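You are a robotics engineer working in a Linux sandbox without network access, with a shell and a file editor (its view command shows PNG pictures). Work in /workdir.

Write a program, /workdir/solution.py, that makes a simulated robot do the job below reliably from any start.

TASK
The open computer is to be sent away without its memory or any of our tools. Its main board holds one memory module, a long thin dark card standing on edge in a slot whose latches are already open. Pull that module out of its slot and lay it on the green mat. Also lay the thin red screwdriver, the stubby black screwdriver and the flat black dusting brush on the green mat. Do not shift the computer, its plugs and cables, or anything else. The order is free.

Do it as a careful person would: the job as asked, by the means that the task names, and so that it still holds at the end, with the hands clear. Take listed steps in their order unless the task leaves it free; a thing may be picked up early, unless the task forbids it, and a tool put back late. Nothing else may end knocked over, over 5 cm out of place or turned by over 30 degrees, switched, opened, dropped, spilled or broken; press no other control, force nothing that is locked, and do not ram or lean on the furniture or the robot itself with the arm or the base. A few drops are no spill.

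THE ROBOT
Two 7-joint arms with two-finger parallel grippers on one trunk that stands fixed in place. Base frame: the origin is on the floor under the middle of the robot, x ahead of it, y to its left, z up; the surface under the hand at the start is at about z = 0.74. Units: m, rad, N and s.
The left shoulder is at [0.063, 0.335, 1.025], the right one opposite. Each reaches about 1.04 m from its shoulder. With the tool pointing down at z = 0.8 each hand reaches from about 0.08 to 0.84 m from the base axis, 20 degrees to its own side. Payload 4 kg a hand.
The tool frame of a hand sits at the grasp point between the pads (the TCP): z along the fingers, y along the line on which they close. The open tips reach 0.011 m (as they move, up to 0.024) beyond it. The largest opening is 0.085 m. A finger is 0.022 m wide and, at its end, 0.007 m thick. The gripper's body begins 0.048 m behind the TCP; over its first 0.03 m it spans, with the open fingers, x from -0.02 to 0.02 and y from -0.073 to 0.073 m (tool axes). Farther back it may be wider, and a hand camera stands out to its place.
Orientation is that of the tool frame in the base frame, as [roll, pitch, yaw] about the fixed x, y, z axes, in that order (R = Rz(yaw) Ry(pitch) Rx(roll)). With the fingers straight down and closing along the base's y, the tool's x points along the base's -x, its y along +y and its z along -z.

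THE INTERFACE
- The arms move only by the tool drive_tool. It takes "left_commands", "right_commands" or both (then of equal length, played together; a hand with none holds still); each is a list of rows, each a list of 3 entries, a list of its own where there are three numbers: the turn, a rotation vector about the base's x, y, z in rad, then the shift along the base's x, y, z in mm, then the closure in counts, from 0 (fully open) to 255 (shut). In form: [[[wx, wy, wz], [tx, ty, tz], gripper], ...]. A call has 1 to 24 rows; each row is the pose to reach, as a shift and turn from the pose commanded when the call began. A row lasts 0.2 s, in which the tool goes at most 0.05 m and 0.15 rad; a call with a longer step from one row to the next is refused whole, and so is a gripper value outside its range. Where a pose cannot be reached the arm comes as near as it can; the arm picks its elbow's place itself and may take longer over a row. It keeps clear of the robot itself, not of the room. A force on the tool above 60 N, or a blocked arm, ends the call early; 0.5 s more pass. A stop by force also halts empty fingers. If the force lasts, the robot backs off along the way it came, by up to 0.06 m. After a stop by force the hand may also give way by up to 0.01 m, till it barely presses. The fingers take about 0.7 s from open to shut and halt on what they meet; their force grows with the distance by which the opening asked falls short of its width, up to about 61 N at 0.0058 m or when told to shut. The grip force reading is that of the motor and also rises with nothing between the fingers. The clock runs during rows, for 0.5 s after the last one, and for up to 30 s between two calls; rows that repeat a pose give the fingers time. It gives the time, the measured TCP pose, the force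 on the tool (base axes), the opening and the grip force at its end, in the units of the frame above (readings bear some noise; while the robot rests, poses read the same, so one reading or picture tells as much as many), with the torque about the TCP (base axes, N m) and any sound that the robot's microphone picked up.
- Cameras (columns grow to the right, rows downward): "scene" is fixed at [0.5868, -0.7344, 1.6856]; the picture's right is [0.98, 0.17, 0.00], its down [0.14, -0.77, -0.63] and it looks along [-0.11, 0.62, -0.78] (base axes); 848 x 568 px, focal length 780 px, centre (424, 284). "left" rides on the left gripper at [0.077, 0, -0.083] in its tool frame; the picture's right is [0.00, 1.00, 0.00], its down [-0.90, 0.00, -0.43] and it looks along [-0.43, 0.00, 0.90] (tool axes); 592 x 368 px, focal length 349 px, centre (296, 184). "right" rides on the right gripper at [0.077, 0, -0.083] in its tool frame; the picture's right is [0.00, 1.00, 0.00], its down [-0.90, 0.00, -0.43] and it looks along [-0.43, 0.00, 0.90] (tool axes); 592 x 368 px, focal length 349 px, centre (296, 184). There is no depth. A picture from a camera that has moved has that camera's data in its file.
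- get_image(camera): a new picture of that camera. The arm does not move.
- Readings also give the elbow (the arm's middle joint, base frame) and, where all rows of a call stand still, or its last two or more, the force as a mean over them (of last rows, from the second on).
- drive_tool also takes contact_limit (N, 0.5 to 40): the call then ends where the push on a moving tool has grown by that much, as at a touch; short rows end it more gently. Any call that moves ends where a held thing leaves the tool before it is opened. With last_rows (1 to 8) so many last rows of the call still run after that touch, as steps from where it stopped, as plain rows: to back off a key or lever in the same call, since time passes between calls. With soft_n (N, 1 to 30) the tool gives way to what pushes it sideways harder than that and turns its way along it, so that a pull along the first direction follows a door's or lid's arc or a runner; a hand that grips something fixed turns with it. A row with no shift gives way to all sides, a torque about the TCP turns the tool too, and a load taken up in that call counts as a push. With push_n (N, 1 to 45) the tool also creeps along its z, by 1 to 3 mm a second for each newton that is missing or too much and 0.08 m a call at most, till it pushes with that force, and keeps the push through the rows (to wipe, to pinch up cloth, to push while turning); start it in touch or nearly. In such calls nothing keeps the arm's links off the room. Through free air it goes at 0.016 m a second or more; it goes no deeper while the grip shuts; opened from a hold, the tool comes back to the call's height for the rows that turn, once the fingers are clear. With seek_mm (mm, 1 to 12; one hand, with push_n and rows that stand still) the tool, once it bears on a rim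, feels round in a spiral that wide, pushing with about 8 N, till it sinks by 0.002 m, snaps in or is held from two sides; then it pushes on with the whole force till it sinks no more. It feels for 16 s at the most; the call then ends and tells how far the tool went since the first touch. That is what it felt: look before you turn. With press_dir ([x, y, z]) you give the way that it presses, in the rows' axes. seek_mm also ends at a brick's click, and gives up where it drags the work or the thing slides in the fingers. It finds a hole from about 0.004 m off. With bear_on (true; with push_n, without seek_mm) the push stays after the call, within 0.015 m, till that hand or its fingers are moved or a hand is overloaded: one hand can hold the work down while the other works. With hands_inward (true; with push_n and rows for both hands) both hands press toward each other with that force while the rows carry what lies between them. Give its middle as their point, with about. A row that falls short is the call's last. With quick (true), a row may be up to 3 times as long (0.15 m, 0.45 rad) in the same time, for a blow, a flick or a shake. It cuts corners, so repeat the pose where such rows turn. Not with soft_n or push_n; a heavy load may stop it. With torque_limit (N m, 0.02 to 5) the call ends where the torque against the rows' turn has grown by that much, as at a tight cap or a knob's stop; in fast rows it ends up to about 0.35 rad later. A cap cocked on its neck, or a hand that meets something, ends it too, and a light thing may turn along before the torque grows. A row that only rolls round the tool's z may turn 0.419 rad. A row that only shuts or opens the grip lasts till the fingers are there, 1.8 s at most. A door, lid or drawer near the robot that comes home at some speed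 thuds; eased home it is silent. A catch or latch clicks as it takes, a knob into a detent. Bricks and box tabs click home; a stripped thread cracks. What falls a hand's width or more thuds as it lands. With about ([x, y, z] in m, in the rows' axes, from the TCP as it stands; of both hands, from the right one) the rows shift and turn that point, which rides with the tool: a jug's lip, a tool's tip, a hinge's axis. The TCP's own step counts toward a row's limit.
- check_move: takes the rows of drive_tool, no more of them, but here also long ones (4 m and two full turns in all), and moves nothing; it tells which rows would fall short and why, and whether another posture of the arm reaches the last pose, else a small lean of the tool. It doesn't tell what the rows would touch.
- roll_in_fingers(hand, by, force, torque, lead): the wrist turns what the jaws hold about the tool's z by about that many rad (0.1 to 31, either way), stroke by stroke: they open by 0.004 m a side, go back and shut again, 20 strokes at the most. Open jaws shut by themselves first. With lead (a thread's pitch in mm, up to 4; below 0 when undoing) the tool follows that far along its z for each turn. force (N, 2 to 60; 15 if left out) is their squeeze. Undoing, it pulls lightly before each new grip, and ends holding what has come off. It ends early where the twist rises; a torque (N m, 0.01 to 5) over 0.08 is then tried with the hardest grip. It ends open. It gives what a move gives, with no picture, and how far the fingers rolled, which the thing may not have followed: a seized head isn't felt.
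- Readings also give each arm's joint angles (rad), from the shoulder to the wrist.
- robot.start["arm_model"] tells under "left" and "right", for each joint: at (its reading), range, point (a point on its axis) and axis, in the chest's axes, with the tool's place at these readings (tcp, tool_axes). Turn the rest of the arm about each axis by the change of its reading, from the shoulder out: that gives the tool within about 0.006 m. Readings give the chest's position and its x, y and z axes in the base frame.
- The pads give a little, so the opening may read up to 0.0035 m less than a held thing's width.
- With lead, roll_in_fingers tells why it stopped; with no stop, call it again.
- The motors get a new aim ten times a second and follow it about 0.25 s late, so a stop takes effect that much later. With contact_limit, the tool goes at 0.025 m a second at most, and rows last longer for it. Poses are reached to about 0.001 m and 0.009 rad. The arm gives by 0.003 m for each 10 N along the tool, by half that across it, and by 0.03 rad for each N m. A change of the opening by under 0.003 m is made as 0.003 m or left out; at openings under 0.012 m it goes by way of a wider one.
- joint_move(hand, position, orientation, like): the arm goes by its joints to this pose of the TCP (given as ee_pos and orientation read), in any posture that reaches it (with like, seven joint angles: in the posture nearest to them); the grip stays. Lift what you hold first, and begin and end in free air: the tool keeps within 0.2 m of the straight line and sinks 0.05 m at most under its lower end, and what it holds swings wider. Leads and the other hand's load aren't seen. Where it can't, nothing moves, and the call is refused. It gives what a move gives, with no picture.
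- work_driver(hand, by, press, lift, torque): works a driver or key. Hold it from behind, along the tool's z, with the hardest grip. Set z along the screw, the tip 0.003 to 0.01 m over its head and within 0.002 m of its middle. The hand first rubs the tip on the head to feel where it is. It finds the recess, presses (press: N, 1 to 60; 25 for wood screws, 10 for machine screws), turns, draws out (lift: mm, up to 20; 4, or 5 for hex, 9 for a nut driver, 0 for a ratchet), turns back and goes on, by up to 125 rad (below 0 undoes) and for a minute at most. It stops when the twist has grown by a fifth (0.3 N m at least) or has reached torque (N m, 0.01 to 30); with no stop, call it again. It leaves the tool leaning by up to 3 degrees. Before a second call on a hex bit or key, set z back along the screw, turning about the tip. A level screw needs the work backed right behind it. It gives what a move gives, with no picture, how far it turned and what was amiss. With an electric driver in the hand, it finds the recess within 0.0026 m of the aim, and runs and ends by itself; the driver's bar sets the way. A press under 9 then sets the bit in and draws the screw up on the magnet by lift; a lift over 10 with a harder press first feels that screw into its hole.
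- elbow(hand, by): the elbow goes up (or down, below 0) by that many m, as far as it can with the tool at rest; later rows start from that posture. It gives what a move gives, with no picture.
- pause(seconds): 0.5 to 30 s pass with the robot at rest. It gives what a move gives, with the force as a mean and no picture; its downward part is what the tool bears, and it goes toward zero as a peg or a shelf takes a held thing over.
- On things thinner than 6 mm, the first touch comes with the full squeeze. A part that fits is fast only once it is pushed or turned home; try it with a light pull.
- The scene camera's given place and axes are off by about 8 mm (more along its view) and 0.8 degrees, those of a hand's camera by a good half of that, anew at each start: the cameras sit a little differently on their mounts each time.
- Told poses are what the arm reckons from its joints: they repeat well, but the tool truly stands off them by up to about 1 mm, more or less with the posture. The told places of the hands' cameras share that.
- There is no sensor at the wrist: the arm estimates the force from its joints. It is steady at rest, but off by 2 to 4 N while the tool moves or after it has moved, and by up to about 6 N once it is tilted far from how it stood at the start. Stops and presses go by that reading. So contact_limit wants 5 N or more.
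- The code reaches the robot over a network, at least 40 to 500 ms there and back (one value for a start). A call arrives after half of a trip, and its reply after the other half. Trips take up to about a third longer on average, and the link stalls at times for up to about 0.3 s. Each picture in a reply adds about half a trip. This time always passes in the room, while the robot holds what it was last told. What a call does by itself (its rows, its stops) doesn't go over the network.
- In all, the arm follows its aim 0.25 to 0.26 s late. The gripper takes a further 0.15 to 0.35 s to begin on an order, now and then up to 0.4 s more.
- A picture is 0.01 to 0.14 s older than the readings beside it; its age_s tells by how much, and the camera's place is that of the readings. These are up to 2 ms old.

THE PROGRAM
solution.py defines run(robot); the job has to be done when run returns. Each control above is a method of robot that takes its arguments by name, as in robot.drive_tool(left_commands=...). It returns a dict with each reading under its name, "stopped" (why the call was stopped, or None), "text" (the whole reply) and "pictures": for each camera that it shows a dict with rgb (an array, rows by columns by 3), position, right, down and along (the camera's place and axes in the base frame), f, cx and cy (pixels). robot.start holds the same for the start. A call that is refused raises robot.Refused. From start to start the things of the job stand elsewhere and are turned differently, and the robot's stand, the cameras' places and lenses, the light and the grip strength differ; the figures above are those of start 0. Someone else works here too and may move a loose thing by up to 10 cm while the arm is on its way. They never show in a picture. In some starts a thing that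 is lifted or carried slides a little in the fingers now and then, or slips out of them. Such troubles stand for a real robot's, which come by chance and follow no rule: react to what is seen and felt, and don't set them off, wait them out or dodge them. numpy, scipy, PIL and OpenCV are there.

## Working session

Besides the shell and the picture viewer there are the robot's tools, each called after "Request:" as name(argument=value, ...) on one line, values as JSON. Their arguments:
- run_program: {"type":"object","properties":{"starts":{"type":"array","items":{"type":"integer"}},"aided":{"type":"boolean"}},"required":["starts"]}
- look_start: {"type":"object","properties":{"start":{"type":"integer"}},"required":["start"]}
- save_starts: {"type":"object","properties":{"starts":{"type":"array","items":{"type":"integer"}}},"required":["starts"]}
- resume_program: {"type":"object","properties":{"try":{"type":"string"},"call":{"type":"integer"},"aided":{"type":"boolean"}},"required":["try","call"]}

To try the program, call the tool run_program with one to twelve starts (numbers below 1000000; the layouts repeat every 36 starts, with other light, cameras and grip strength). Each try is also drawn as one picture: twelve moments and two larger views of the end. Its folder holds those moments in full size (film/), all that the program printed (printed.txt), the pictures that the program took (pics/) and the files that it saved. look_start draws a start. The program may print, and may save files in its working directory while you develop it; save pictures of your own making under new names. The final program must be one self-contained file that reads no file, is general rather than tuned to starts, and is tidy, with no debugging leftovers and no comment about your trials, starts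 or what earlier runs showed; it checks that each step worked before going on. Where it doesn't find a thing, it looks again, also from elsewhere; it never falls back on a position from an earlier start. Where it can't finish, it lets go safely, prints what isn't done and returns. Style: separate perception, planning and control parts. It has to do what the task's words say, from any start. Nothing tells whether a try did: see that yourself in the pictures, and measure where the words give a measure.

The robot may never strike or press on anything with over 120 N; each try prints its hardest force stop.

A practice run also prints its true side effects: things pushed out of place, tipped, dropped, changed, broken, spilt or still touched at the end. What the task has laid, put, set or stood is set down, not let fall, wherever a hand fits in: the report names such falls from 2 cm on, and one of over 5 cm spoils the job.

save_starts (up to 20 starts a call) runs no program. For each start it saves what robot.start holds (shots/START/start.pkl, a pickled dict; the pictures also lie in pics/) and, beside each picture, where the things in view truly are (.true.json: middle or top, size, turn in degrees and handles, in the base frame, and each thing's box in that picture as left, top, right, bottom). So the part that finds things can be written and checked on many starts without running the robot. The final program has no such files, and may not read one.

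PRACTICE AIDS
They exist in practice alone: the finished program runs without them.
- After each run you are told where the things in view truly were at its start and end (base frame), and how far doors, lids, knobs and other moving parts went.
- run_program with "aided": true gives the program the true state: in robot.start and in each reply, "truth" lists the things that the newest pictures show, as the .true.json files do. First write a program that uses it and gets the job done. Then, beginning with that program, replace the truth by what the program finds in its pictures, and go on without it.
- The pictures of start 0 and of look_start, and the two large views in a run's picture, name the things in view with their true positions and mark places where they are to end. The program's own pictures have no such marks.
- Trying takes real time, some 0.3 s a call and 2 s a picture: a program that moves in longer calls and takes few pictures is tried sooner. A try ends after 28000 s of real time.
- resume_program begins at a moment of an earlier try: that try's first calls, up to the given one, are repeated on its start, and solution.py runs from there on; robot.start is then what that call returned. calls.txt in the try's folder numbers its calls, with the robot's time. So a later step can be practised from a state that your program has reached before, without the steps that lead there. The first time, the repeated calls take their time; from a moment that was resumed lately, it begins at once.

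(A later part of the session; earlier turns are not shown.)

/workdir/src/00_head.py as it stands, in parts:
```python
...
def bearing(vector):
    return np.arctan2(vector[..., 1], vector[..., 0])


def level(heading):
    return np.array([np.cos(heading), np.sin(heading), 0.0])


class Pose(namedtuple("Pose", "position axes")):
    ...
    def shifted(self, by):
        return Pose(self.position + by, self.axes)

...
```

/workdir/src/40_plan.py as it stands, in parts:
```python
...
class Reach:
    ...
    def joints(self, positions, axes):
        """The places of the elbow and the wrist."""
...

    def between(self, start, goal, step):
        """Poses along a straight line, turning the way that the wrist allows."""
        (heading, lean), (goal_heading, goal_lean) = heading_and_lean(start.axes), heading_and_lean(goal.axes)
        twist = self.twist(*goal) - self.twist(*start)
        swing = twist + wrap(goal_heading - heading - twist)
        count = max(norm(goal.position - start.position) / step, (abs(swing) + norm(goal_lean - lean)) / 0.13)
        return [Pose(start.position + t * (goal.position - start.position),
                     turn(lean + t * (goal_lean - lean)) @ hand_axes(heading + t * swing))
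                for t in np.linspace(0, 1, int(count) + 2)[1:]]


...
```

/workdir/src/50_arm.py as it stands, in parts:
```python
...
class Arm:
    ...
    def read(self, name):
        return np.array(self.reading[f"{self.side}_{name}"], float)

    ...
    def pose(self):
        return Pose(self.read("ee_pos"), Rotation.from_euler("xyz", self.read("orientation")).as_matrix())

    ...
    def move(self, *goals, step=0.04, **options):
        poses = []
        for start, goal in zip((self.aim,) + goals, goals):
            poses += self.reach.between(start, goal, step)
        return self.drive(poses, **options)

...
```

```bash
cd /workdir; grep -v '  pic' runs/004_start1/log.txt | cut -c1-220
```

```text
  7.7 joint l [0.33, 0.5498, 1.1204] F [1.0, -0.3, 0.4] op 0.0851 0.1 q [-0.6, 0.1, 0.1, 1.5, -0.0, 1.5, 0.1]   
  15.9 joint r [0.3303, -0.5499, 1.1196] F [2.4, 3.5, -1.4] op 0.0851 0.1 q [-0.6, 0.1, 0.1, 1.5, -0.0, 1.5, 0.1]   
  20.1 drive l [0.3505, 0.3524, 1.1695] F [0.9, 0.9, 0.2] op 0.0851 0.0 q [-0.4, -0.0, -0.0, 1.5, -0.3, 1.7, 1.7]   
  22.5 drive l [0.4337, 0.362, 1.1519] F [1.5, -1.3, 0.1] op 0.0851 0.0 q [-0.4, -0.0, -0.0, 1.7, -0.4, 1.3, 1.2]   
  25.0 drive l [0.5362, 0.3002, 1.1352] F [1.3, -2.0, -0.5] op 0.0851 0.1 q [-0.1, 0.1, -0.2, 1.5, 0.1, 1.2, -0.1]   
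  27.5 drive l [0.5942, 0.1808, 1.1098] F [1.3, -1.1, -0.6] op 0.0851 0.2 q [0.2, 0.2, -0.3, 1.5, 0.3, 0.9, -0.5]   
  30.9 drive l [0.4534, 0.1604, 1.0548] F [1.1, -0.3, 0.2] op 0.0851 0.1 q [0.4, 0.3, -0.2, 1.6, 0.2, 1.3, -1.3]   
  34.8 drive l [0.4445, 0.1221, 1.1518] F [1.1, -0.9, -1.2] op 0.0851 0.1 q [0.1, -0.0, -0.3, 1.6, -0.1, 1.1, 0.3]   
  39.9 drive l [0.3479, 0.1275, 1.1124] F [1.3, -0.4, -0.3] op 0.0851 0.0 q [0.7, 0.2, -0.4, 1.5, 0.4, 1.7, -2.2]   
>> left [-7.2 -1.  -6.   8.5  0.6 -6.2]
  53.9 drive l [0.3298, 0.551, 1.1195] F [-0.7, -0.6, 1.1] op 0.0851 0.0 q [-0.2, 0.1, 0.6, 1.5, -0.0, 1.5, 0.1]   
  58.2 drive r [0.3498, -0.3523, 1.1705] F [1.0, 0.8, -2.7] op 0.0851 0.0 q [-0.4, -0.1, -0.1, 1.5, -0.3, 1.7, 1.7]   
  60.6 drive r [0.4332, -0.3622, 1.1532] F [0.3, -0.4, -1.5] op 0.0851 0.1 q [-0.4, -0.0, -0.0, 1.7, -0.4, 1.3, 1.2]   
  63.1 drive r [0.5361, -0.2997, 1.1356] F [-0.9, 0.8, -1.7] op 0.0851 0.1 q [-0.1, 0.1, -0.2, 1.5, 0.1, 1.2, -0.1]   
  64.9 drive r [0.5946, -0.1796, 1.1093] F [1.2, -0.9, -2.1] op 0.0851 0.1 q [0.2, 0.3, -0.3, 1.5, 0.3, 0.9, -0.6]   
  67.5 drive r [0.4533, -0.161, 1.0547] F [0.6, 1.8, -0.7] op 0.0851 0.1 q [0.3, 0.3, -0.3, 1.6, 0.2, 1.3, -1.3]   
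  71.4 drive r [0.4433, -0.1226, 1.1525] F [0.2, 1.1, -1.2] op 0.0851 0.0 q [0.1, -0.0, -0.3, 1.6, -0.1, 1.1, 0.3]   
  76.4 drive r [0.348, -0.1275, 1.1122] F [2.2, 1.5, -1.8] op 0.0851 0.0 q [0.6, 0.3, -0.4, 1.5, 0.4, 1.7, -2.2]   
>> right [ 3.3  1.3 -5.4  5.3  0.9  6.6]
  89.6 drive r [0.3303, -0.5512, 1.1207] F [1.2, 1.0, -2.1] op 0.0851 0.0 q [-0.2, 0.1, 0.5, 1.5, -0.0, 1.5, 0.1]   
===== dusting brush
  90.7 drive r [0.3299, -0.5502, 1.1198] F [1.3, 1.6, -1.9] op 0.0851 0.0 q [-0.2, 0.1, 0.5, 1.6, -0.0, 1.5, 0.1]   
  94.3 drive r [0.5498, -0.1887, 1.0122] F [1.6, 1.2, -1.8] op 0.0851 0.0 q [0.3, 0.3, 0.0, 1.7, -0.1, 0.8, 0.1]   
  95.7 drive r [0.6003, -0.1884, 1.0129] F [-0.1, 0.3, -1.3] op 0.0851 0.1 q [0.3, 0.4, 0.1, 1.5, -0.1, 0.9, 0.1]   
  97.0 drive r [0.6007, -0.1373, 1.0131] F [0.4, 0.6, -1.1] op 0.0851 0.1 q [0.4, 0.4, 0.1, 1.5, -0.0, 0.9, 0.0]   
  99.0 drive r [0.5507, -0.1375, 1.0127] F [1.7, 0.1, -2.3] op 0.0851 0.2 q [0.4, 0.3, 0.1, 1.6, -0.0, 0.8, -0.0]   
  114.2 drive r [0.3295, -0.5502, 1.1201] F [0.5, 2.4, -1.5] op 0.0851 0.1 q [-0.2, 0.1, 0.5, 1.6, -0.0, 1.5, 0.1]   
plan left 0.85 1.32 pitch 15.0 [ 0.036 -0.     0.022] 0.048 [0.592 0.26  0.746] 135.0
  118.8 drive l [0.6144, -0.1141, 0.9897] F [3.0, 0.0, -0.4] op 0.0484 0.1 q [0.6, 1.0, -0.2, 0.5, -0.1, 1.5, 0.9]   
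  119.6 drive l [0.6137, -0.1131, 0.9698] F [1.1, 0.1, 0.5] op 0.0484 0.0 q [0.5, 1.0, -0.2, 0.6, -0.1, 1.4, 0.9]   
  122.6 drive l [0.6138, -0.1127, 0.9269] F [0.3, 1.1, 2.3] op 0.0484 0.1 q [0.5, 1.0, -0.2, 0.7, -0.1, 1.3, 0.9] {'contact_limit': 6}  
depth short [-0.0001  0.0003 -0.0017]
  124.8 drive l [0.6151, -0.1124, 0.929] F [3.1, 1.4, 4.7] op 0.0311 52.8 q [0.5, 1.0, -0.2, 0.7, -0.1, 1.3, 0.9]   
    TRUTH dusting brush [0.618, -0.15, 0.908] 95.0 0 [0.903, 0.912]
  127.8 drive l [0.6139, -0.1132, 0.9568] F [1.3, -0.6, -0.3] op 0.0311 53.1 q [0.5, 1.0, -0.2, 0.7, -0.1, 1.4, 0.9]   
    TRUTH dusting brush [0.616, -0.151, 0.935] 95.0 0 [0.931, 0.94]
  129.4 drive l [0.6136, -0.1133, 1.0022] F [1.5, 0.5, 1.4] op 0.03 53.2 q [0.6, 1.0, -0.2, 0.5, -0.1, 1.5, 0.9]   
    TRUTH dusting brush [0.617, -0.15, 0.981] 95.0 1 [0.976, 0.986]
  133.7 drive l [0.5662, 0.2855, 1.0028] F [0.5, -1.0, 0.9] op 0.03 52.6 q [-0.1, 0.4, -0.0, 1.6, -0.2, 1.0, 0.9]   
    TRUTH dusting brush [0.593, 0.259, 0.982] 135.0 1 [0.977, 0.986]
  136.5 drive l [0.5662, 0.2852, 0.7921] F [1.8, 0.8, -0.4] op 0.03 52.4 q [-0.1, 0.7, -0.1, 1.8, -0.3, 0.4, 1.1]   
    TRUTH dusting brush [0.592, 0.259, 0.771] 135.0 1 [0.766, 0.775]
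  139.2 drive l [0.5664, 0.2855, 0.7678] F [0.5, -0.7, 1.4] op 0.03 52.6 q [-0.1, 0.8, -0.1, 1.8, -0.3, 0.4, 1.1] {'contact_limit': 6} stopped in row 9 (left hand): the force on the tool changed by as much 
touch at [-0.0001 -0.      0.0002]
    TRUTH dusting brush [0.592, 0.259, 0.746] 135.0 1 [0.742, 0.751]
  140.8 drive l [0.5667, 0.2856, 0.7678] F [0.9, -0.9, 0.6] op 0.0476 0.0 q [-0.1, 0.8, -0.1, 1.8, -0.3, 0.4, 1.1]   
  141.9 drive l [0.5663, 0.2856, 0.8478] F [1.7, -1.0, -0.2] op 0.0476 0.0 q [-0.1, 0.6, -0.1, 1.8, -0.3, 0.6, 1.0]   
>> laid dusting brush left [ 0.001 -0.001  0.   ] 0
===== stubby black screwdriver
  146.5 drive l [0.3297, 0.5498, 1.12] F [0.7, -0.3, 0.9] op 0.0476 0.0 q [-0.4, 0.1, 0.4, 1.5, -0.0, 1.5, 0.1]   
  147.4 drive r [0.3304, -0.5494, 1.12] F [0.1, 1.7, -1.4] op 0.0851 0.0 q [-0.2, 0.1, 0.5, 1.6, -0.0, 1.5, 0.1]   
  151.3 drive r [0.313, -0.112, 1.017] F [1.9, 0.8, -0.8] op 0.0851 0.1 q [0.4, -0.1, -0.3, 2.1, -0.1, 0.8, 0.1]   
  153.3 drive r [0.3619, -0.1108, 1.0171] F [1.2, 0.5, -1.8] op 0.0851 0.1 q [0.4, -0.0, -0.2, 2.1, -0.1, 0.8, 0.2]   
  155.3 drive r [0.3624, -0.062, 1.0164] F [0.7, -0.4, -2.2] op 0.0851 0.1 q [0.4, 0.0, -0.3, 2.0, 0.0, 0.8, -0.0]   
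  156.6 drive r [0.3122, -0.0619, 1.0166] F [0.8, 1.2, -0.8] op 0.0851 0.0 q [0.5, -0.0, -0.4, 2.1, 0.0, 0.8, -0.1]   
  170.0 drive r [0.3292, -0.5509, 1.1194] F [1.2, 2.1, -2.0] op 0.0851 0.1 q [-0.2, 0.1, 0.5, 1.6, -0.0, 1.5, 0.1]   
plan left -0.43 0.02 pitch 0.0 [-0.026  0.     0.012] 0.053000000000000005 [0.68  0.284 0.759] 60.0
  174.8 drive l [0.3462, -0.065, 0.9904] F [2.0, -0.8, 0.2] op 0.0535 0.0 q [0.7, 0.5, -0.4, 1.4, 0.2, 1.3, -1.5]   
  176.3 drive l [0.3454, -0.0657, 0.9635] F [1.0, -0.9, 0.2] op 0.0535 0.0 q [0.7, 0.5, -0.4, 1.5, 0.2, 1.2, -1.5]   
  179.8 drive l [0.3456, -0.0662, 0.9238] F [0.8, -0.7, 2.9] op 0.0535 0.1 q [0.7, 0.6, -0.4, 1.5, 0.2, 1.1, -1.5] {'contact_limit': 6} stopped in row 11 (left hand): the force on the tool changed by as muc 
  180.6 drive l [0.3456, -0.0661, 0.9271] F [1.1, -0.4, 1.2] op 0.0535 0.1 q [0.7, 0.6, -0.4, 1.5, 0.2, 1.1, -1.5]   
depth short [ 0.     -0.0002  0.0037]
  182.3 drive l [0.3456, -0.0661, 0.9271] F [1.2, -0.4, 1.4] op 0.0356 52.7 q [0.7, 0.6, -0.4, 1.5, 0.2, 1.1, -1.5]   
  185.3 drive l [0.3457, -0.0661, 0.9572] F [1.0, -0.2, -0.8] op 0.0356 53.3 q [0.7, 0.5, -0.4, 1.5, 0.2, 1.2, -1.5]   
    TRUTH stubby screwdriver [0.37, -0.057, 0.942] 20.0 0 [0.925, 0.958]
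  186.8 drive l [0.3452, -0.0658, 1.0129] F [1.5, -0.8, -0.2] op 0.0356 52.6 q [0.7, 0.5, -0.4, 1.4, 0.2, 1.3, -1.4]   
    TRUTH stubby screwdriver [0.37, -0.057, 0.997] 20.0 0 [0.981, 1.014]
  191.4 drive l [0.667, 0.2614, 1.0118] F [1.1, -0.5, -0.9] op 0.0356 53.3 q [0.1, 0.8, -0.1, 0.8, 0.1, 1.6, -1.2]   
    TRUTH stubby screwdriver [0.68, 0.284, 0.996] 60.0 0 [0.98, 1.013]
  194.2 drive l [0.6672, 0.2614, 0.7966] F [0.8, -1.0, -0.8] op 0.0356 52.8 q [0.1, 1.0, -0.1, 1.2, 0.1, 1.0, -1.2]   
    TRUTH stubby screwdriver [0.68, 0.284, 0.78] 60.0 0 [0.764, 0.797]
  196.8 drive l [0.6676, 0.2612, 0.7742] F [1.2, 0.0, 1.9] op 0.0356 52.6 q [0.1, 1.0, -0.1, 1.2, 0.1, 1.0, -1.2] {'contact_limit': 6} stopped in row 9 (left hand): the force on the tool changed by as much 
touch at [ 0.0006 -0.0003  0.0026]
    TRUTH stubby screwdriver [0.68, 0.284, 0.758] 60.0 0 [0.742, 0.775]
  198.4 drive l [0.6676, 0.2612, 0.7743] F [1.7, 0.0, 1.9] op 0.0535 0.1 q [0.1, 1.0, -0.1, 1.2, 0.1, 1.0, -1.2]   
  199.4 drive l [0.6667, 0.2615, 0.8539] F [0.6, 0.3, 0.9] op 0.0532 0.1 q [0.1, 0.9, -0.1, 1.1, 0.1, 1.1, -1.2]   
>> laid stubby black screwdriver left [ 0.    -0.    -0.001] 0
===== thin red screwdriver
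  204.0 drive l [0.3298, 0.5501, 1.1204] F [1.5, 0.4, 1.1] op 0.0535 0.0 q [-0.7, 0.1, 0.0, 1.5, 0.0, 1.5, 0.1]   
  204.8 drive r [0.33, -0.5503, 1.1198] F [0.2, 1.4, -1.4] op 0.0851 0.1 q [-0.2, 0.1, 0.5, 1.6, -0.0, 1.5, 0.1]   
  207.6 drive r [0.3291, -0.248, 0.9755] F [0.9, -0.9, -0.8] op 0.0851 0.0 q [0.2, -0.2, -0.0, 2.4, -0.1, 0.7, 0.2]   
  208.8 drive r [0.3791, -0.2483, 0.9751] F [0.5, 1.0, -0.2] op 0.0851 0.1 q [0.2, -0.1, 0.0, 2.3, -0.1, 0.6, 0.2]   
  210.1 drive r [0.3787, -0.1986, 0.9759] F [0.4, 1.0, -1.6] op 0.0851 0.0 q [0.3, -0.0, -0.1, 2.2, 0.0, 0.6, -0.0]   
  212.1 drive r [0.3292, -0.1976, 0.9758] F [0.7, -1.1, -1.9] op 0.0851 0.1 q [0.3, -0.2, -0.2, 2.3, 0.0, 0.6, -0.1]   
  225.5 drive r [0.3294, -0.5497, 1.12] F [1.8, 2.1, -0.8] op 0.0851 0.1 q [-0.2, 0.1, 0.6, 1.6, -0.0, 1.5, 0.1]   
plan left 0.28 0.63 pitch 0.0 [-0.019 -0.     0.018] 0.03 [0.752 0.26  0.748] 120.0
  230.9 drive l [0.3948, -0.2267, 0.991] F [1.2, -0.4, 0.5] op 0.0305 0.1 q [0.9, 1.0, -0.7, 0.6, 0.6, 1.7, 0.3]   
  233.1 drive l [0.3944, -0.2269, 0.865] F [1.1, 0.5, -0.2] op 0.0305 0.2 q [0.8, 1.1, -0.7, 0.9, 0.6, 1.4, 0.2]   
  236.1 drive l [0.3951, -0.2275, 0.8255] F [1.4, 1.5, 3.1] op 0.0305 0.5 q [0.8, 1.1, -0.7, 0.9, 0.6, 1.3, 0.2] {'contact_limit': 6}  
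depth short [ 0.0001 -0.0005  0.0001]
  237.9 drive l [0.3947, -0.2284, 0.8264] F [1.2, 1.0, 5.8] op 0.0123 52.3 q [0.8, 1.1, -0.7, 0.9, 0.6, 1.3, 0.2]   
  241.0 drive l [0.3948, -0.2276, 0.8534] F [1.9, 0.5, -1.2] op 0.0123 52.6 q [0.8, 1.1, -0.7, 0.9, 0.6, 1.4, 0.2]   
    TRUTH small red screwdriver [0.395, -0.207, 0.834] 0.0 0 [0.829, 0.84]
  243.2 drive l [0.3948, -0.2273, 0.9835] F [1.7, 1.2, -1.0] op 0.0123 52.6 q [0.9, 1.0, -0.7, 0.6, 0.6, 1.7, 0.3]   
    TRUTH small red screwdriver [0.395, -0.206, 0.964] 0.0 0 [0.959, 0.97]
  248.9 drive l [0.7344, 0.21, 0.9828] F [1.6, -0.8, 0.0] op 0.0109 52.9 q [0.2, 1.2, -0.6, 0.0, 0.6, 1.9, 0.9]   {'left hand out of reach, approached as far as the arm can': 'row 23 (row 23: joint 4 at its end (1 is at 
>> stop carry fell short
  249.9 elbow l [0.7343, 0.2103, 0.9833] F [1.4, -0.8, 0.1] op 0.0109 52.7 q [0.2, 1.2, -0.6, 0.0, 0.6, 1.9, 0.9] {'by': 0.02515951956628948}  {'left hand out of reach, approached as far as the arm can': 'row 1'}
    TRUTH small red screwdriver [0.725, 0.229, 0.966] 27.0 33 [0.958, 0.974]
  252.6 drive l [0.7611, 0.2448, 0.7914] F [1.9, -0.4, -0.8] op 0.0109 52.6 q [0.0, 1.3, -0.5, 0.5, 0.5, 1.4, 0.8]   
    TRUTH small red screwdriver [0.75, 0.263, 0.773] 30.0 33 [0.765, 0.781]
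  255.4 drive l [0.7614, 0.244, 0.7665] F [0.7, 0.4, 0.4] op 0.0109 52.6 q [0.0, 1.3, -0.5, 0.5, 0.5, 1.4, 0.8] {'contact_limit': 6} stopped in row 9 (left hand): the force on the tool changed by as much 
touch at [-0.0001  0.0005  0.0001]
    TRUTH small red screwdriver [0.751, 0.262, 0.749] 30.0 32 [0.741, 0.757]
  257.2 drive l [0.7616, 0.2439, 0.7665] F [1.2, 0.3, 0.3] op 0.0305 0.0 q [0.0, 1.3, -0.5, 0.5, 0.5, 1.4, 0.8]   
  259.0 drive l [0.7616, 0.2444, 0.8455] F [1.2, -0.2, 1.0] op 0.0305 0.1 q [0.0, 1.2, -0.5, 0.4, 0.4, 1.5, 0.8]   
    TRUTH small red screwdriver [0.753, 0.263, 0.747] 30.0 0 [0.742, 0.753]
>> laid thin red screwdriver left [ 0.001  0.003 -0.001] 0
===== memory module
  261.0 drive l [0.7595, 0.2447, 0.9305] F [0.2, 0.3, -0.1] op 0.0305 0.1 q [0.1, 1.3, -0.4, 0.0, 0.4, 1.8, 0.9]   {'left hand out of reach, approached as far as the arm can': 'row 3 (row 3: joint 4 at its end (1 is at t
  261.9 drive r [0.3295, -0.5493, 1.12] F [0.3, 2.9, -1.8] op 0.0851 0.1 q [-0.2, 0.1, 0.6, 1.6, -0.0, 1.5, 0.1]   
  265.2 drive r [0.3941, -0.2524, 0.9755] F [-0.2, 0.8, -1.3] op 0.0851 0.1 q [0.2, -0.1, 0.1, 2.2, -0.1, 0.6, 0.1]   
  267.2 drive r [0.4436, -0.2506, 0.9754] F [-0.1, 0.7, -1.3] op 0.0851 0.0 q [0.2, 0.1, 0.1, 2.1, -0.1, 0.6, 0.2]   
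  269.3 drive r [0.4432, -0.2027, 0.9759] F [1.5, 0.8, -1.5] op 0.0851 0.0 q [0.3, 0.1, 0.0, 2.1, 0.0, 0.6, -0.1]   
  271.3 drive r [0.3944, -0.2012, 0.9756] F [2.8, -0.8, 0.2] op 0.0851 0.1 q [0.4, -0.0, -0.0, 2.2, 0.1, 0.6, -0.2]   
  285.8 drive r [0.3296, -0.55, 1.1195] F [-0.7, 2.8, -2.2] op 0.0851 0.0 q [-0.1, 0.1, 0.6, 1.6, -0.0, 1.5, 0.1]   
plan left 3.9 3.94 pitch 5.0 [ 0.032  0.025 -0.   ] 0.0102 [0.736 0.18  0.744] 165.0
  290.4 drive l [0.4619, -0.182, 0.9908] F [0.9, -0.7, -0.4] op 0.0104 0.0 q [0.7, 0.9, -0.5, 0.7, 0.3, 1.5, 0.5]   
  292.5 drive l [0.4602, -0.1826, 0.8381] F [1.7, -0.9, 0.4] op 0.0104 0.0 q [0.7, 1.0, -0.5, 1.0, 0.4, 1.1, 0.5]   
  295.4 drive l [0.4604, -0.182, 0.7985] F [1.3, -1.0, 1.0] op 0.0104 0.0 q [0.7, 1.0, -0.4, 1.1, 0.4, 1.0, 0.5] {'contact_limit': 6}  
depth short [-0.0006 -0.0001  0.0004]
  297.0 drive l [0.461, -0.1819, 0.7987] F [1.7, -1.2, 0.7] op 0.0031 48.1 q [0.7, 1.0, -0.4, 1.1, 0.4, 1.0, 0.5]   
  300.0 drive l [0.4603, -0.1821, 0.8291] F [0.7, -0.1, -0.6] op 0.0031 48.3 q [0.7, 1.0, -0.4, 1.0, 0.4, 1.1, 0.5]   {'heard': 'pop'}
    TRUTH four gigabyte memory module [0.461, -0.214, 0.804] 0.0 0 [0.788, 0.819]
  302.9 drive l [0.4608, -0.1822, 0.9924] F [1.5, 0.4, 0.3] op 0.0031 47.3 q [0.7, 0.9, -0.5, 0.7, 0.3, 1.5, 0.5]   
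    TRUTH four gigabyte memory module [0.461, -0.214, 0.967] 0.0 0 [0.952, 0.982]
  307.5 drive l [0.7099, 0.2052, 0.9922] F [1.7, -0.4, -1.4] op 0.0031 47.9 q [-0.2, 1.1, -0.5, 0.5, -0.3, 1.7, 0.2]   
    TRUTH four gigabyte memory module [0.735, 0.179, 0.974] 75.0 45 [0.96, 0.987]
  310.0 drive l [0.7101, 0.2057, 0.7971] F [1.6, 0.3, 0.4] op 0.0031 48.2 q [-0.3, 1.3, -0.5, 0.7, -0.3, 1.3, 0.4]   
    TRUTH four gigabyte memory module [0.735, 0.179, 0.778] 75.0 45 [0.764, 0.792]
  312.6 drive l [0.71, 0.2059, 0.7734] F [0.4, 1.0, 0.7] op 0.0036 47.7 q [-0.3, 1.4, -0.5, 0.7, -0.3, 1.3, 0.4] {'contact_limit': 6} stopped in row 9 (left hand): the force on the tool changed by as much 
touch at [0.0004 0.0004 0.0019]
    TRUTH four gigabyte memory module [0.735, 0.179, 0.755] 74.0 45 [0.741, 0.768]
  314.3 drive l [0.71, 0.206, 0.773] F [1.4, 1.7, -1.3] op 0.0129 0.1 q [-0.3, 1.4, -0.5, 0.7, -0.3, 1.3, 0.4]   
    TRUTH four gigabyte memory module [0.734, 0.178, 0.75] 76.0 59 [0.741, 0.759]
  317.1 drive l [0.7163, 0.2298, 0.7749] F [0.9, 0.7, -0.1] op 0.0129 0.1 q [-0.3, 1.4, -0.5, 0.6, -0.3, 1.4, 0.4]   
  318.1 drive l [0.7162, 0.2296, 0.8557] F [0.2, 0.4, -1.2] op 0.0129 0.0 q [-0.3, 1.3, -0.5, 0.6, -0.3, 1.5, 0.4]   
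    TRUTH four gigabyte memory module [0.733, 0.178, 0.744] 164.0 90 [0.742, 0.745]
>> laid memory module left [-0.003 -0.002  0.   ] 90
  323.6 drive l [0.331, 0.5501, 1.1189] F [1.8, -0.6, 0.9] op 0.0129 0.1 q [-0.8, 0.1, -0.1, 1.5, 0.0, 1.5, 0.1]   
cpu 77.50392761900001
```

View /workdir/runs/004_start1/film.png

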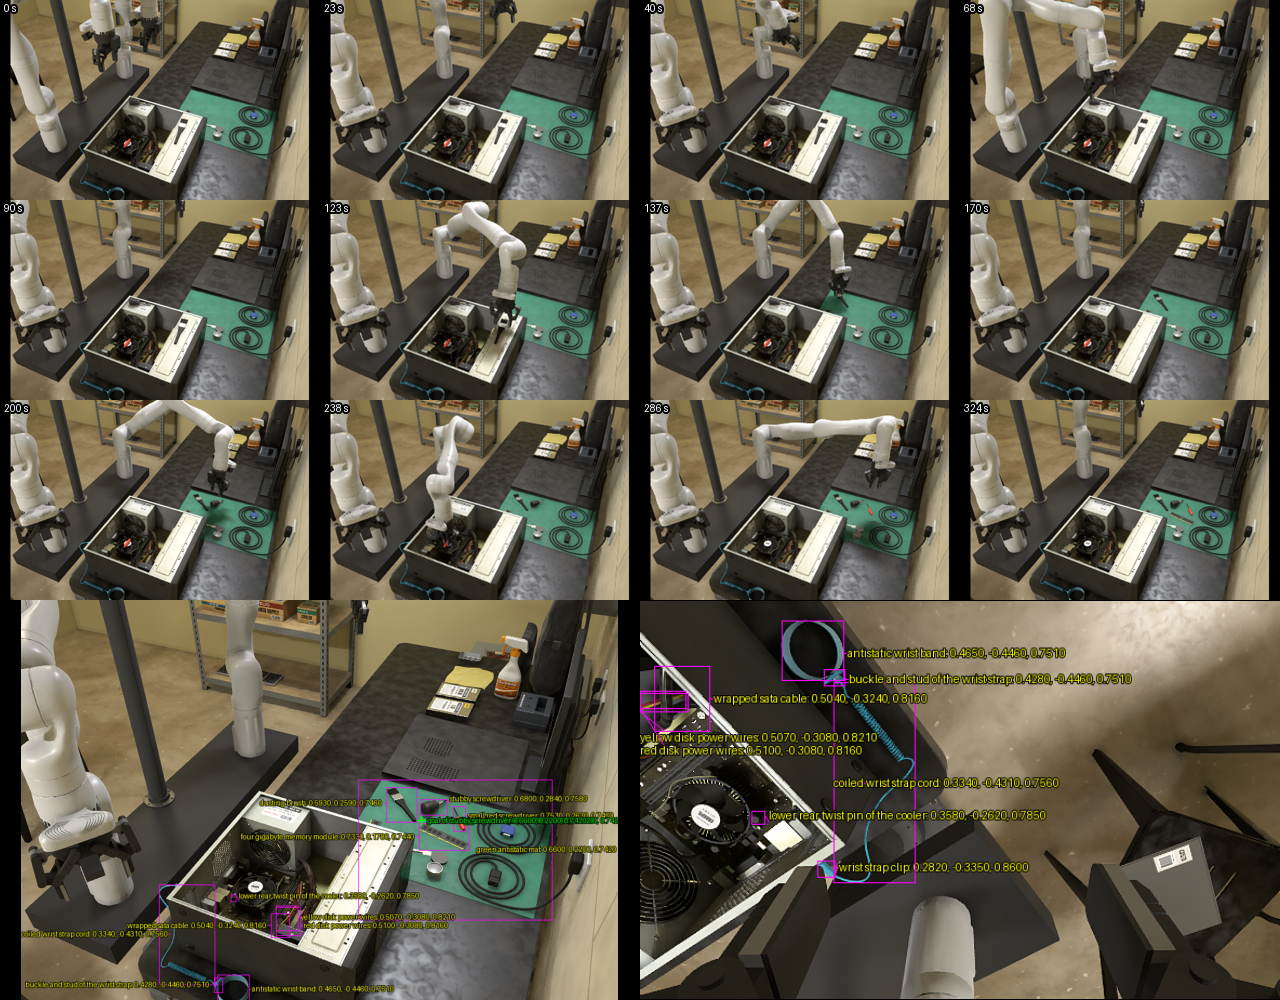

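```bash
cd /workdir; python3 - <<'E'
s=open('src/40_plan.py').read()
s=s.replace('''    def between(self, start, goal, step):''','''    def within(self, pose):
        """The pose, drawn in level towards the shoulder if it lies beyond the arm's length."""
        out = self.joints(*pose)[1] - self.shoulder
        excess = norm(out[:2]) - np.sqrt(max((self.LONGEST + 0.006) ** 2 - out[2] ** 2, 0))
        return pose.shifted(-max(excess, 0) * level(bearing(out)))

    def between(self, start, goal, step):''')
open('src/40_plan.py','w').write(s)
s=open('src/50_arm.py').read()
s=s.replace('''        poses = []
        for start, goal in zip((self.aim,) + goals, goals):''','''        goals = [self.reach.within(goal) for goal in goals]
        poses = []
        for start, goal in zip([self.aim] + goals, goals):''')
open('src/50_arm.py','w').write(s)
E
cat src/00_head.py src/10_camera.py src/20_maps.py src/40_plan.py src/50_arm.py dev/aided.py dev/spy.py > solution.py; python3 -c "import solution"
```

```text
(no output)
```

Request:
run_program(starts=[0,2,3,4,5,6,7,8,9,10,11,12], aided=true)

```text
start 0: the program ran to its end; ended at 366 s after 159 calls; force stops 0; side effects: none; picture: runs/005_start0/film.png
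truly, at the start (base frame, m): four gigabyte memory module middle [0.511, -0.264, 0.773], turned 0.0 degrees; green antistatic mat top [0.71, 0.17, 0.742], turned 0.0 degrees; small red screwdriver middle [0.445, -0.258, 0.807], turned 0.0 degrees; dusting brush middle [0.686, -0.318, 0.909], turned 68.0 degrees; stubby screwdriver middle [0.385, -0.129, 0.911], turned -105.0 degrees; power supply fan middle [0.425, -0.152, 0.822], turned to -0.0 degrees (shut 0.0, open 360.0); eight gigabyte memory module middle [0.6, 0.05, 0.744], turned 2.0 degrees; wrist strap clip middle [0.332, -0.385, 0.86], turned -180.0 degrees; new coin cell middle [0.65, -0.015, 0.744], turned 0.0 degrees; power supply rocker switch middle [0.347, -0.124, 0.806], turned to -11.0 degrees (shut -11.0, open 11.0); thumbscrew middle [0.695, -0.015, 0.751], turned 0.0 degrees; processor power lead middle [0.456, -0.187, 0.784]; yellow and orange power wires middle [0.545, -0.242, 0.81]; upper latch of the outer memory slot middle [0.511, -0.186, 0.768], turned to 28.0 degrees (shut 0.0, open 28.0); upper latch of the inner memory slot middle [0.501, -0.186, 0.768], turned to 28.0 degrees (shut 0.0, open 28.0); yellow and black power wires middle [0.545, -0.245, 0.808]
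truly, at the end (base frame, m): four gigabyte memory module middle [0.79, 0.196, 0.744], turned 49.0 degrees; green antistatic mat top [0.71, 0.17, 0.742], turned 0.0 degrees; small red screwdriver middle [0.654, 0.149, 0.747], turned -90.0 degrees; dusting brush middle [0.713, 0.093, 0.746], turned -180.0 degrees; stubby screwdriver middle [0.616, 0.229, 0.758], turned -59.0 degrees; wrist strap clip middle [0.332, -0.385, 0.86], turned -179.0 degrees; coiled wrist strap cord middle [0.384, -0.481, 0.756]; buckle and stud of the wrist strap middle [0.478, -0.496, 0.751], turned 0.0 degrees; old coin cell middle [0.45, -0.386, 0.759], turned 0.0 degrees; wrapped sata cable middle [0.554, -0.374, 0.816]; antistatic wrist band middle [0.515, -0.496, 0.751], its own corners [[0.485, -0.499, 0.741], [0.485, -0.493, 0.741], [0.485, -0.493, 0.761], [0.485, -0.499, 0.761]], 20% lying open; lower rear twist pin of the cooler middle [0.408, -0.312, 0.785], turned to 0.0 degrees (shut 0.0, open 90.0); yellow disk power wires middle [0.557, -0.358, 0.821]; red disk power wires middle [0.56, -0.358, 0.816]; lower front twist pin of the cooler middle [0.482, -0.312, 0.785], turned to 0.0 degrees (shut 0.0, open 90.0); cooler fan middle [0.445, -0.275, 0.794], turned to 41.1 degrees (shut 0.0, open 360.0)
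truly, parts that move: power supply fan turns from 0 (shut) to 360 (open) degrees: -0 at the start, -0 to -0 on the way, -0 at the end; power supply rocker switch turns from -11 (shut) to 11 (open) degrees: -11 at the start, -11 to -11 on the way, -11 at the end; upper latch of the outer memory slot turns from 0 (shut) to 28 (open) degrees: 28 at the start, 28 to 28 on the way, 28 at the end; upper latch of the inner memory slot turns from 0 (shut) to 28 (open) degrees: 28 at the start, 28 to 28 on the way, 28 at the end; cooler fan turns from 0 (shut) to 360 (open) degrees: -0 at the start, -0.6 to 41.1 on the way, 41.1 at the end; upper rear twist pin of the cooler turns from 0 (shut) to 90 (open) degrees: 0 at the start, 0 to 0 on the way, 0 at the end; lower rear twist pin of the cooler turns from 0 (shut) to 90 (open) degrees: 0 at the start, 0 to 0 on the way, 0 at the end; lower front twist pin of the cooler turns from 0 (shut) to 90 (open) degrees: 0 at the start, 0 to 0 on the way, 0 at the end
left [-5.6 -0.1 -7.5  8.9  5.2  1.7]
right [ 3.7 -1.2 -4.3  1.  -4.5 -2.2]
laid dusting brush right [0.001 0.001 0.   ] 0
laid stubby black screwdriver left [ 0.     0.001 -0.001] 0
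laid thin red screwdriver right [-0.002  0.001 -0.001] 0
laid memory module right [-0.002  0.     0.   ] 90

start 2: the program ran to its end; ended at 482 s after 221 calls; force stops 0; side effects: none; picture: runs/005_start2/film.png
truly, at the start (base frame, m): four gigabyte memory module middle [0.461, -0.214, 0.773], turned 0.0 degrees; green antistatic mat top [0.66, 0.22, 0.742], turned 0.0 degrees; small red screwdriver middle [0.395, -0.208, 0.807], turned 0.0 degrees; dusting brush middle [0.624, -0.134, 0.907], turned 115.0 degrees; stubby screwdriver middle [0.371, -0.087, 0.911], turned 5.0 degrees; power supply fan middle [0.375, -0.102, 0.822], turned to -0.0 degrees (shut 0.0, open 360.0); yellow and orange power wires middle [0.495, -0.192, 0.81]; cooler fan middle [0.395, -0.225, 0.794], turned to -0.0 degrees (shut 0.0, open 360.0); yellow and red power wires middle [0.494, -0.199, 0.808]; yellow disk power wires middle [0.507, -0.308, 0.821]; grey and black power wires middle [0.494, -0.206, 0.807]; yellow and black power wires middle [0.495, -0.195, 0.808]; red power wires middle [0.494, -0.213, 0.806]; black and brown power wires middle [0.494, -0.202, 0.806]; red and black power wires middle [0.495, -0.22, 0.804]; purple and black power wires middle [0.494, -0.209, 0.805]
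truly, at the end (base frame, m): four gigabyte memory module middle [0.708, 0.133, 0.744], turned 162.0 degrees; green antistatic mat top [0.66, 0.22, 0.742], turned 0.0 degrees; small red screwdriver middle [0.566, 0.235, 0.747], turned 60.0 degrees; dusting brush middle [0.601, 0.276, 0.746], turned 150.0 degrees; stubby screwdriver middle [0.727, 0.285, 0.758], turned 60.0 degrees; wrist strap clip middle [0.282, -0.335, 0.86], turned -179.0 degrees; coiled wrist strap cord middle [0.334, -0.431, 0.756]; buckle and stud of the wrist strap middle [0.428, -0.446, 0.751], turned 0.0 degrees; antistatic wrist band middle [0.465, -0.446, 0.751], its own corners [[0.435, -0.449, 0.741], [0.435, -0.443, 0.741], [0.435, -0.443, 0.761], [0.435, -0.449, 0.761]], 20% lying open; wrapped sata cable middle [0.504, -0.324, 0.816]; disk power plug middle [0.52, -0.358, 0.803], turned 179.0 degrees; yellow disk power wires middle [0.507, -0.308, 0.821]; old coin cell middle [0.4, -0.336, 0.759], turned 0.0 degrees; red disk power wires middle [0.51, -0.308, 0.816]; lower rear twist pin of the cooler middle [0.358, -0.262, 0.785], turned to 0.0 degrees (shut 0.0, open 90.0)
truly, parts that move: power supply fan turns from 0 (shut) to 360 (open) degrees: -0 at the start, -0 to -0 on the way, -0 at the end; cooler fan turns from 0 (shut) to 360 (open) degrees: -0 at the start, -1.2 to -0 on the way, -1.2 at the end; lower rear twist pin of the cooler turns from 0 (shut) to 90 (open) degrees: 0 at the start, 0 to 0 on the way, 0 at the end; upper latch of the inner memory slot turns from 0 (shut) to 28 (open) degrees: 28 at the start, 28 to 28 on the way, 28 at the end; upper latch of the outer memory slot turns from 0 (shut) to 28 (open) degrees: 28 at the start, 28 to 28 on the way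, 28 at the end; lower front twist pin of the cooler turns from 0 (shut) to 90 (open) degrees: 0 at the start, 0 to 0 on the way, 0 at the end; upper front twist pin of the cooler turns from 0 (shut) to 90 (open) degrees: -0 at the start, -0 to -0 on the way, -0 at the end; upper rear twist pin of the cooler turns from 0 (shut) to 90 (open) degrees: 0 at the start, 0 to 0 on the way, 0 at the end
left [-7.   0.   4.7  0.2 -2.7 -3.5]
right [ 0.4  0.3  0.5 -3.3 -1.4  6. ]
laid dusting brush left [0.001 0.    0.   ] 0
laid stubby black screwdriver left [-0.001  0.001 -0.001] 0
laid thin red screwdriver left [-0.002 -0.001 -0.001] 0
LOST memory module lower hand moved [ 0.2    0.337 -0.001] now [0.702, 0.144, 0.744] 164.0 90 [0.742, 0.745] by [ 0.241  0.358 -0.029]
LOST memory module pull hand moved [-0.     0.     0.007] now [0.702, 0.144, 0.744] 106.0 90 [0.742, 0.745] by [0. 0. 0.]
LOST memory module pull hand moved [ 0.    -0.     0.007] now [0.707, 0.134, 0.744] 162.0 90 [0.742, 0.745] by [ 0.005 -0.01   0.   ]
LOST memory module pull hand moved [-0.    -0.     0.008] now [0.708, 0.133, 0.744] 162.0 90 [0.742, 0.745] by [ 0.001 -0.001  0.   ]

start 3: the program ran to its end; ended at 396 s after 158 calls; force stops 0; side effects: none; picture: runs/005_start3/film.png
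truly, at the start (base frame, m): four gigabyte memory module middle [0.411, -0.214, 0.773], turned 0.0 degrees; green antistatic mat top [0.61, 0.22, 0.742], turned 0.0 degrees; small red screwdriver middle [0.345, -0.208, 0.807], turned 0.0 degrees; dusting brush middle [0.598, -0.319, 0.907], turned 105.0 degrees; stubby screwdriver middle [0.33, -0.07, 0.911], turned 0.0 degrees; data plug at the disk middle [0.471, -0.359, 0.826], turned -176.0 degrees; yellow disk power wires middle [0.457, -0.308, 0.821]; wrapped sata cable middle [0.454, -0.324, 0.816]; red disk power wires middle [0.46, -0.308, 0.816]; disk power plug middle [0.47, -0.358, 0.803], turned 179.0 degrees; fitted hard disk middle [0.55, -0.349, 0.818], turned 179.0 degrees; red and black power wires middle [0.445, -0.226, 0.803]; red and black power wires middle [0.445, -0.22, 0.804]; orange power wires middle [0.445, -0.229, 0.801]; red power wires middle [0.444, -0.213, 0.806]; orange and blue power wires middle [0.445, -0.222, 0.802]
truly, at the end (base frame, m): four gigabyte memory module middle [0.652, 0.2, 0.744], turned 39.0 degrees; green antistatic mat top [0.61, 0.22, 0.742], turned 0.0 degrees; small red screwdriver middle [0.68, 0.276, 0.747], turned 60.0 degrees; dusting brush middle [0.535, 0.196, 0.746], turned 120.0 degrees; stubby screwdriver middle [0.583, 0.293, 0.758], turned 45.0 degrees; wrist strap clip middle [0.232, -0.335, 0.86], turned -179.0 degrees; coiled wrist strap cord middle [0.284, -0.431, 0.756]; buckle and stud of the wrist strap middle [0.378, -0.446, 0.751], turned 0.0 degrees; antistatic wrist band middle [0.415, -0.446, 0.751], its own corners [[0.385, -0.449, 0.741], [0.385, -0.443, 0.741], [0.385, -0.443, 0.761], [0.385, -0.449, 0.761]], 20% lying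 open; disk power plug middle [0.47, -0.358, 0.803], turned 179.0 degrees; wrapped sata cable middle [0.454, -0.324, 0.816]; yellow disk power wires middle [0.457, -0.308, 0.821]; red disk power wires middle [0.46, -0.308, 0.816]; old coin cell middle [0.35, -0.336, 0.759], turned 0.0 degrees; fitted hard disk middle [0.55, -0.349, 0.818], turned 179.0 degrees; lower rear twist pin of the cooler middle [0.308, -0.262, 0.785], turned to 0.0 degrees (shut 0.0, open 90.0)
truly, parts that move: lower rear twist pin of the cooler turns from 0 (shut) to 90 (open) degrees: 0 at the start, 0 to 0 on the way, 0 at the end; lower latch of the inner memory slot turns from 0 (shut) to 28 (open) degrees: 28 at the start, 28 to 28 on the way, 28 at the end; power supply fan turns from 0 (shut) to 360 (open) degrees: 0 at the start, 0 to 0 on the way, 0 at the end; lower front twist pin of the cooler turns from 0 (shut) to 90 (open) degrees: 0 at the start, 0 to 0 on the way, 0 at the end; cooler fan turns from 0 (shut) to 360 (open) degrees: -0 at the start, -0.4 to 0.1 on the way, -0.4 at the end; upper front twist pin of the cooler turns from 0 (shut) to 90 (open) degrees: -0 at the start, -0 to -0 on the way, -0 at the end; upper rear twist pin of the cooler turns from 0 (shut) to 90 (open) degrees: 0 at the start, 0 to 0 on the way, 0 at the end; upper latch of the outer memory slot turns from 0 (shut) to 28 (open) degrees: 28 at the start, 28 to 28 on the way, 28 at the end
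left [ 6.6  2.8 -6.1 -1.1  3.8 -3.2]
right [ 8.1  5.  -6.2  2.3 -3.4 -0.1]
laid dusting brush right [-0.001  0.     0.   ] 0
laid stubby black screwdriver left [-0.001  0.001 -0.001] 0
laid thin red screwdriver left [ 0.     0.    -0.001] 0
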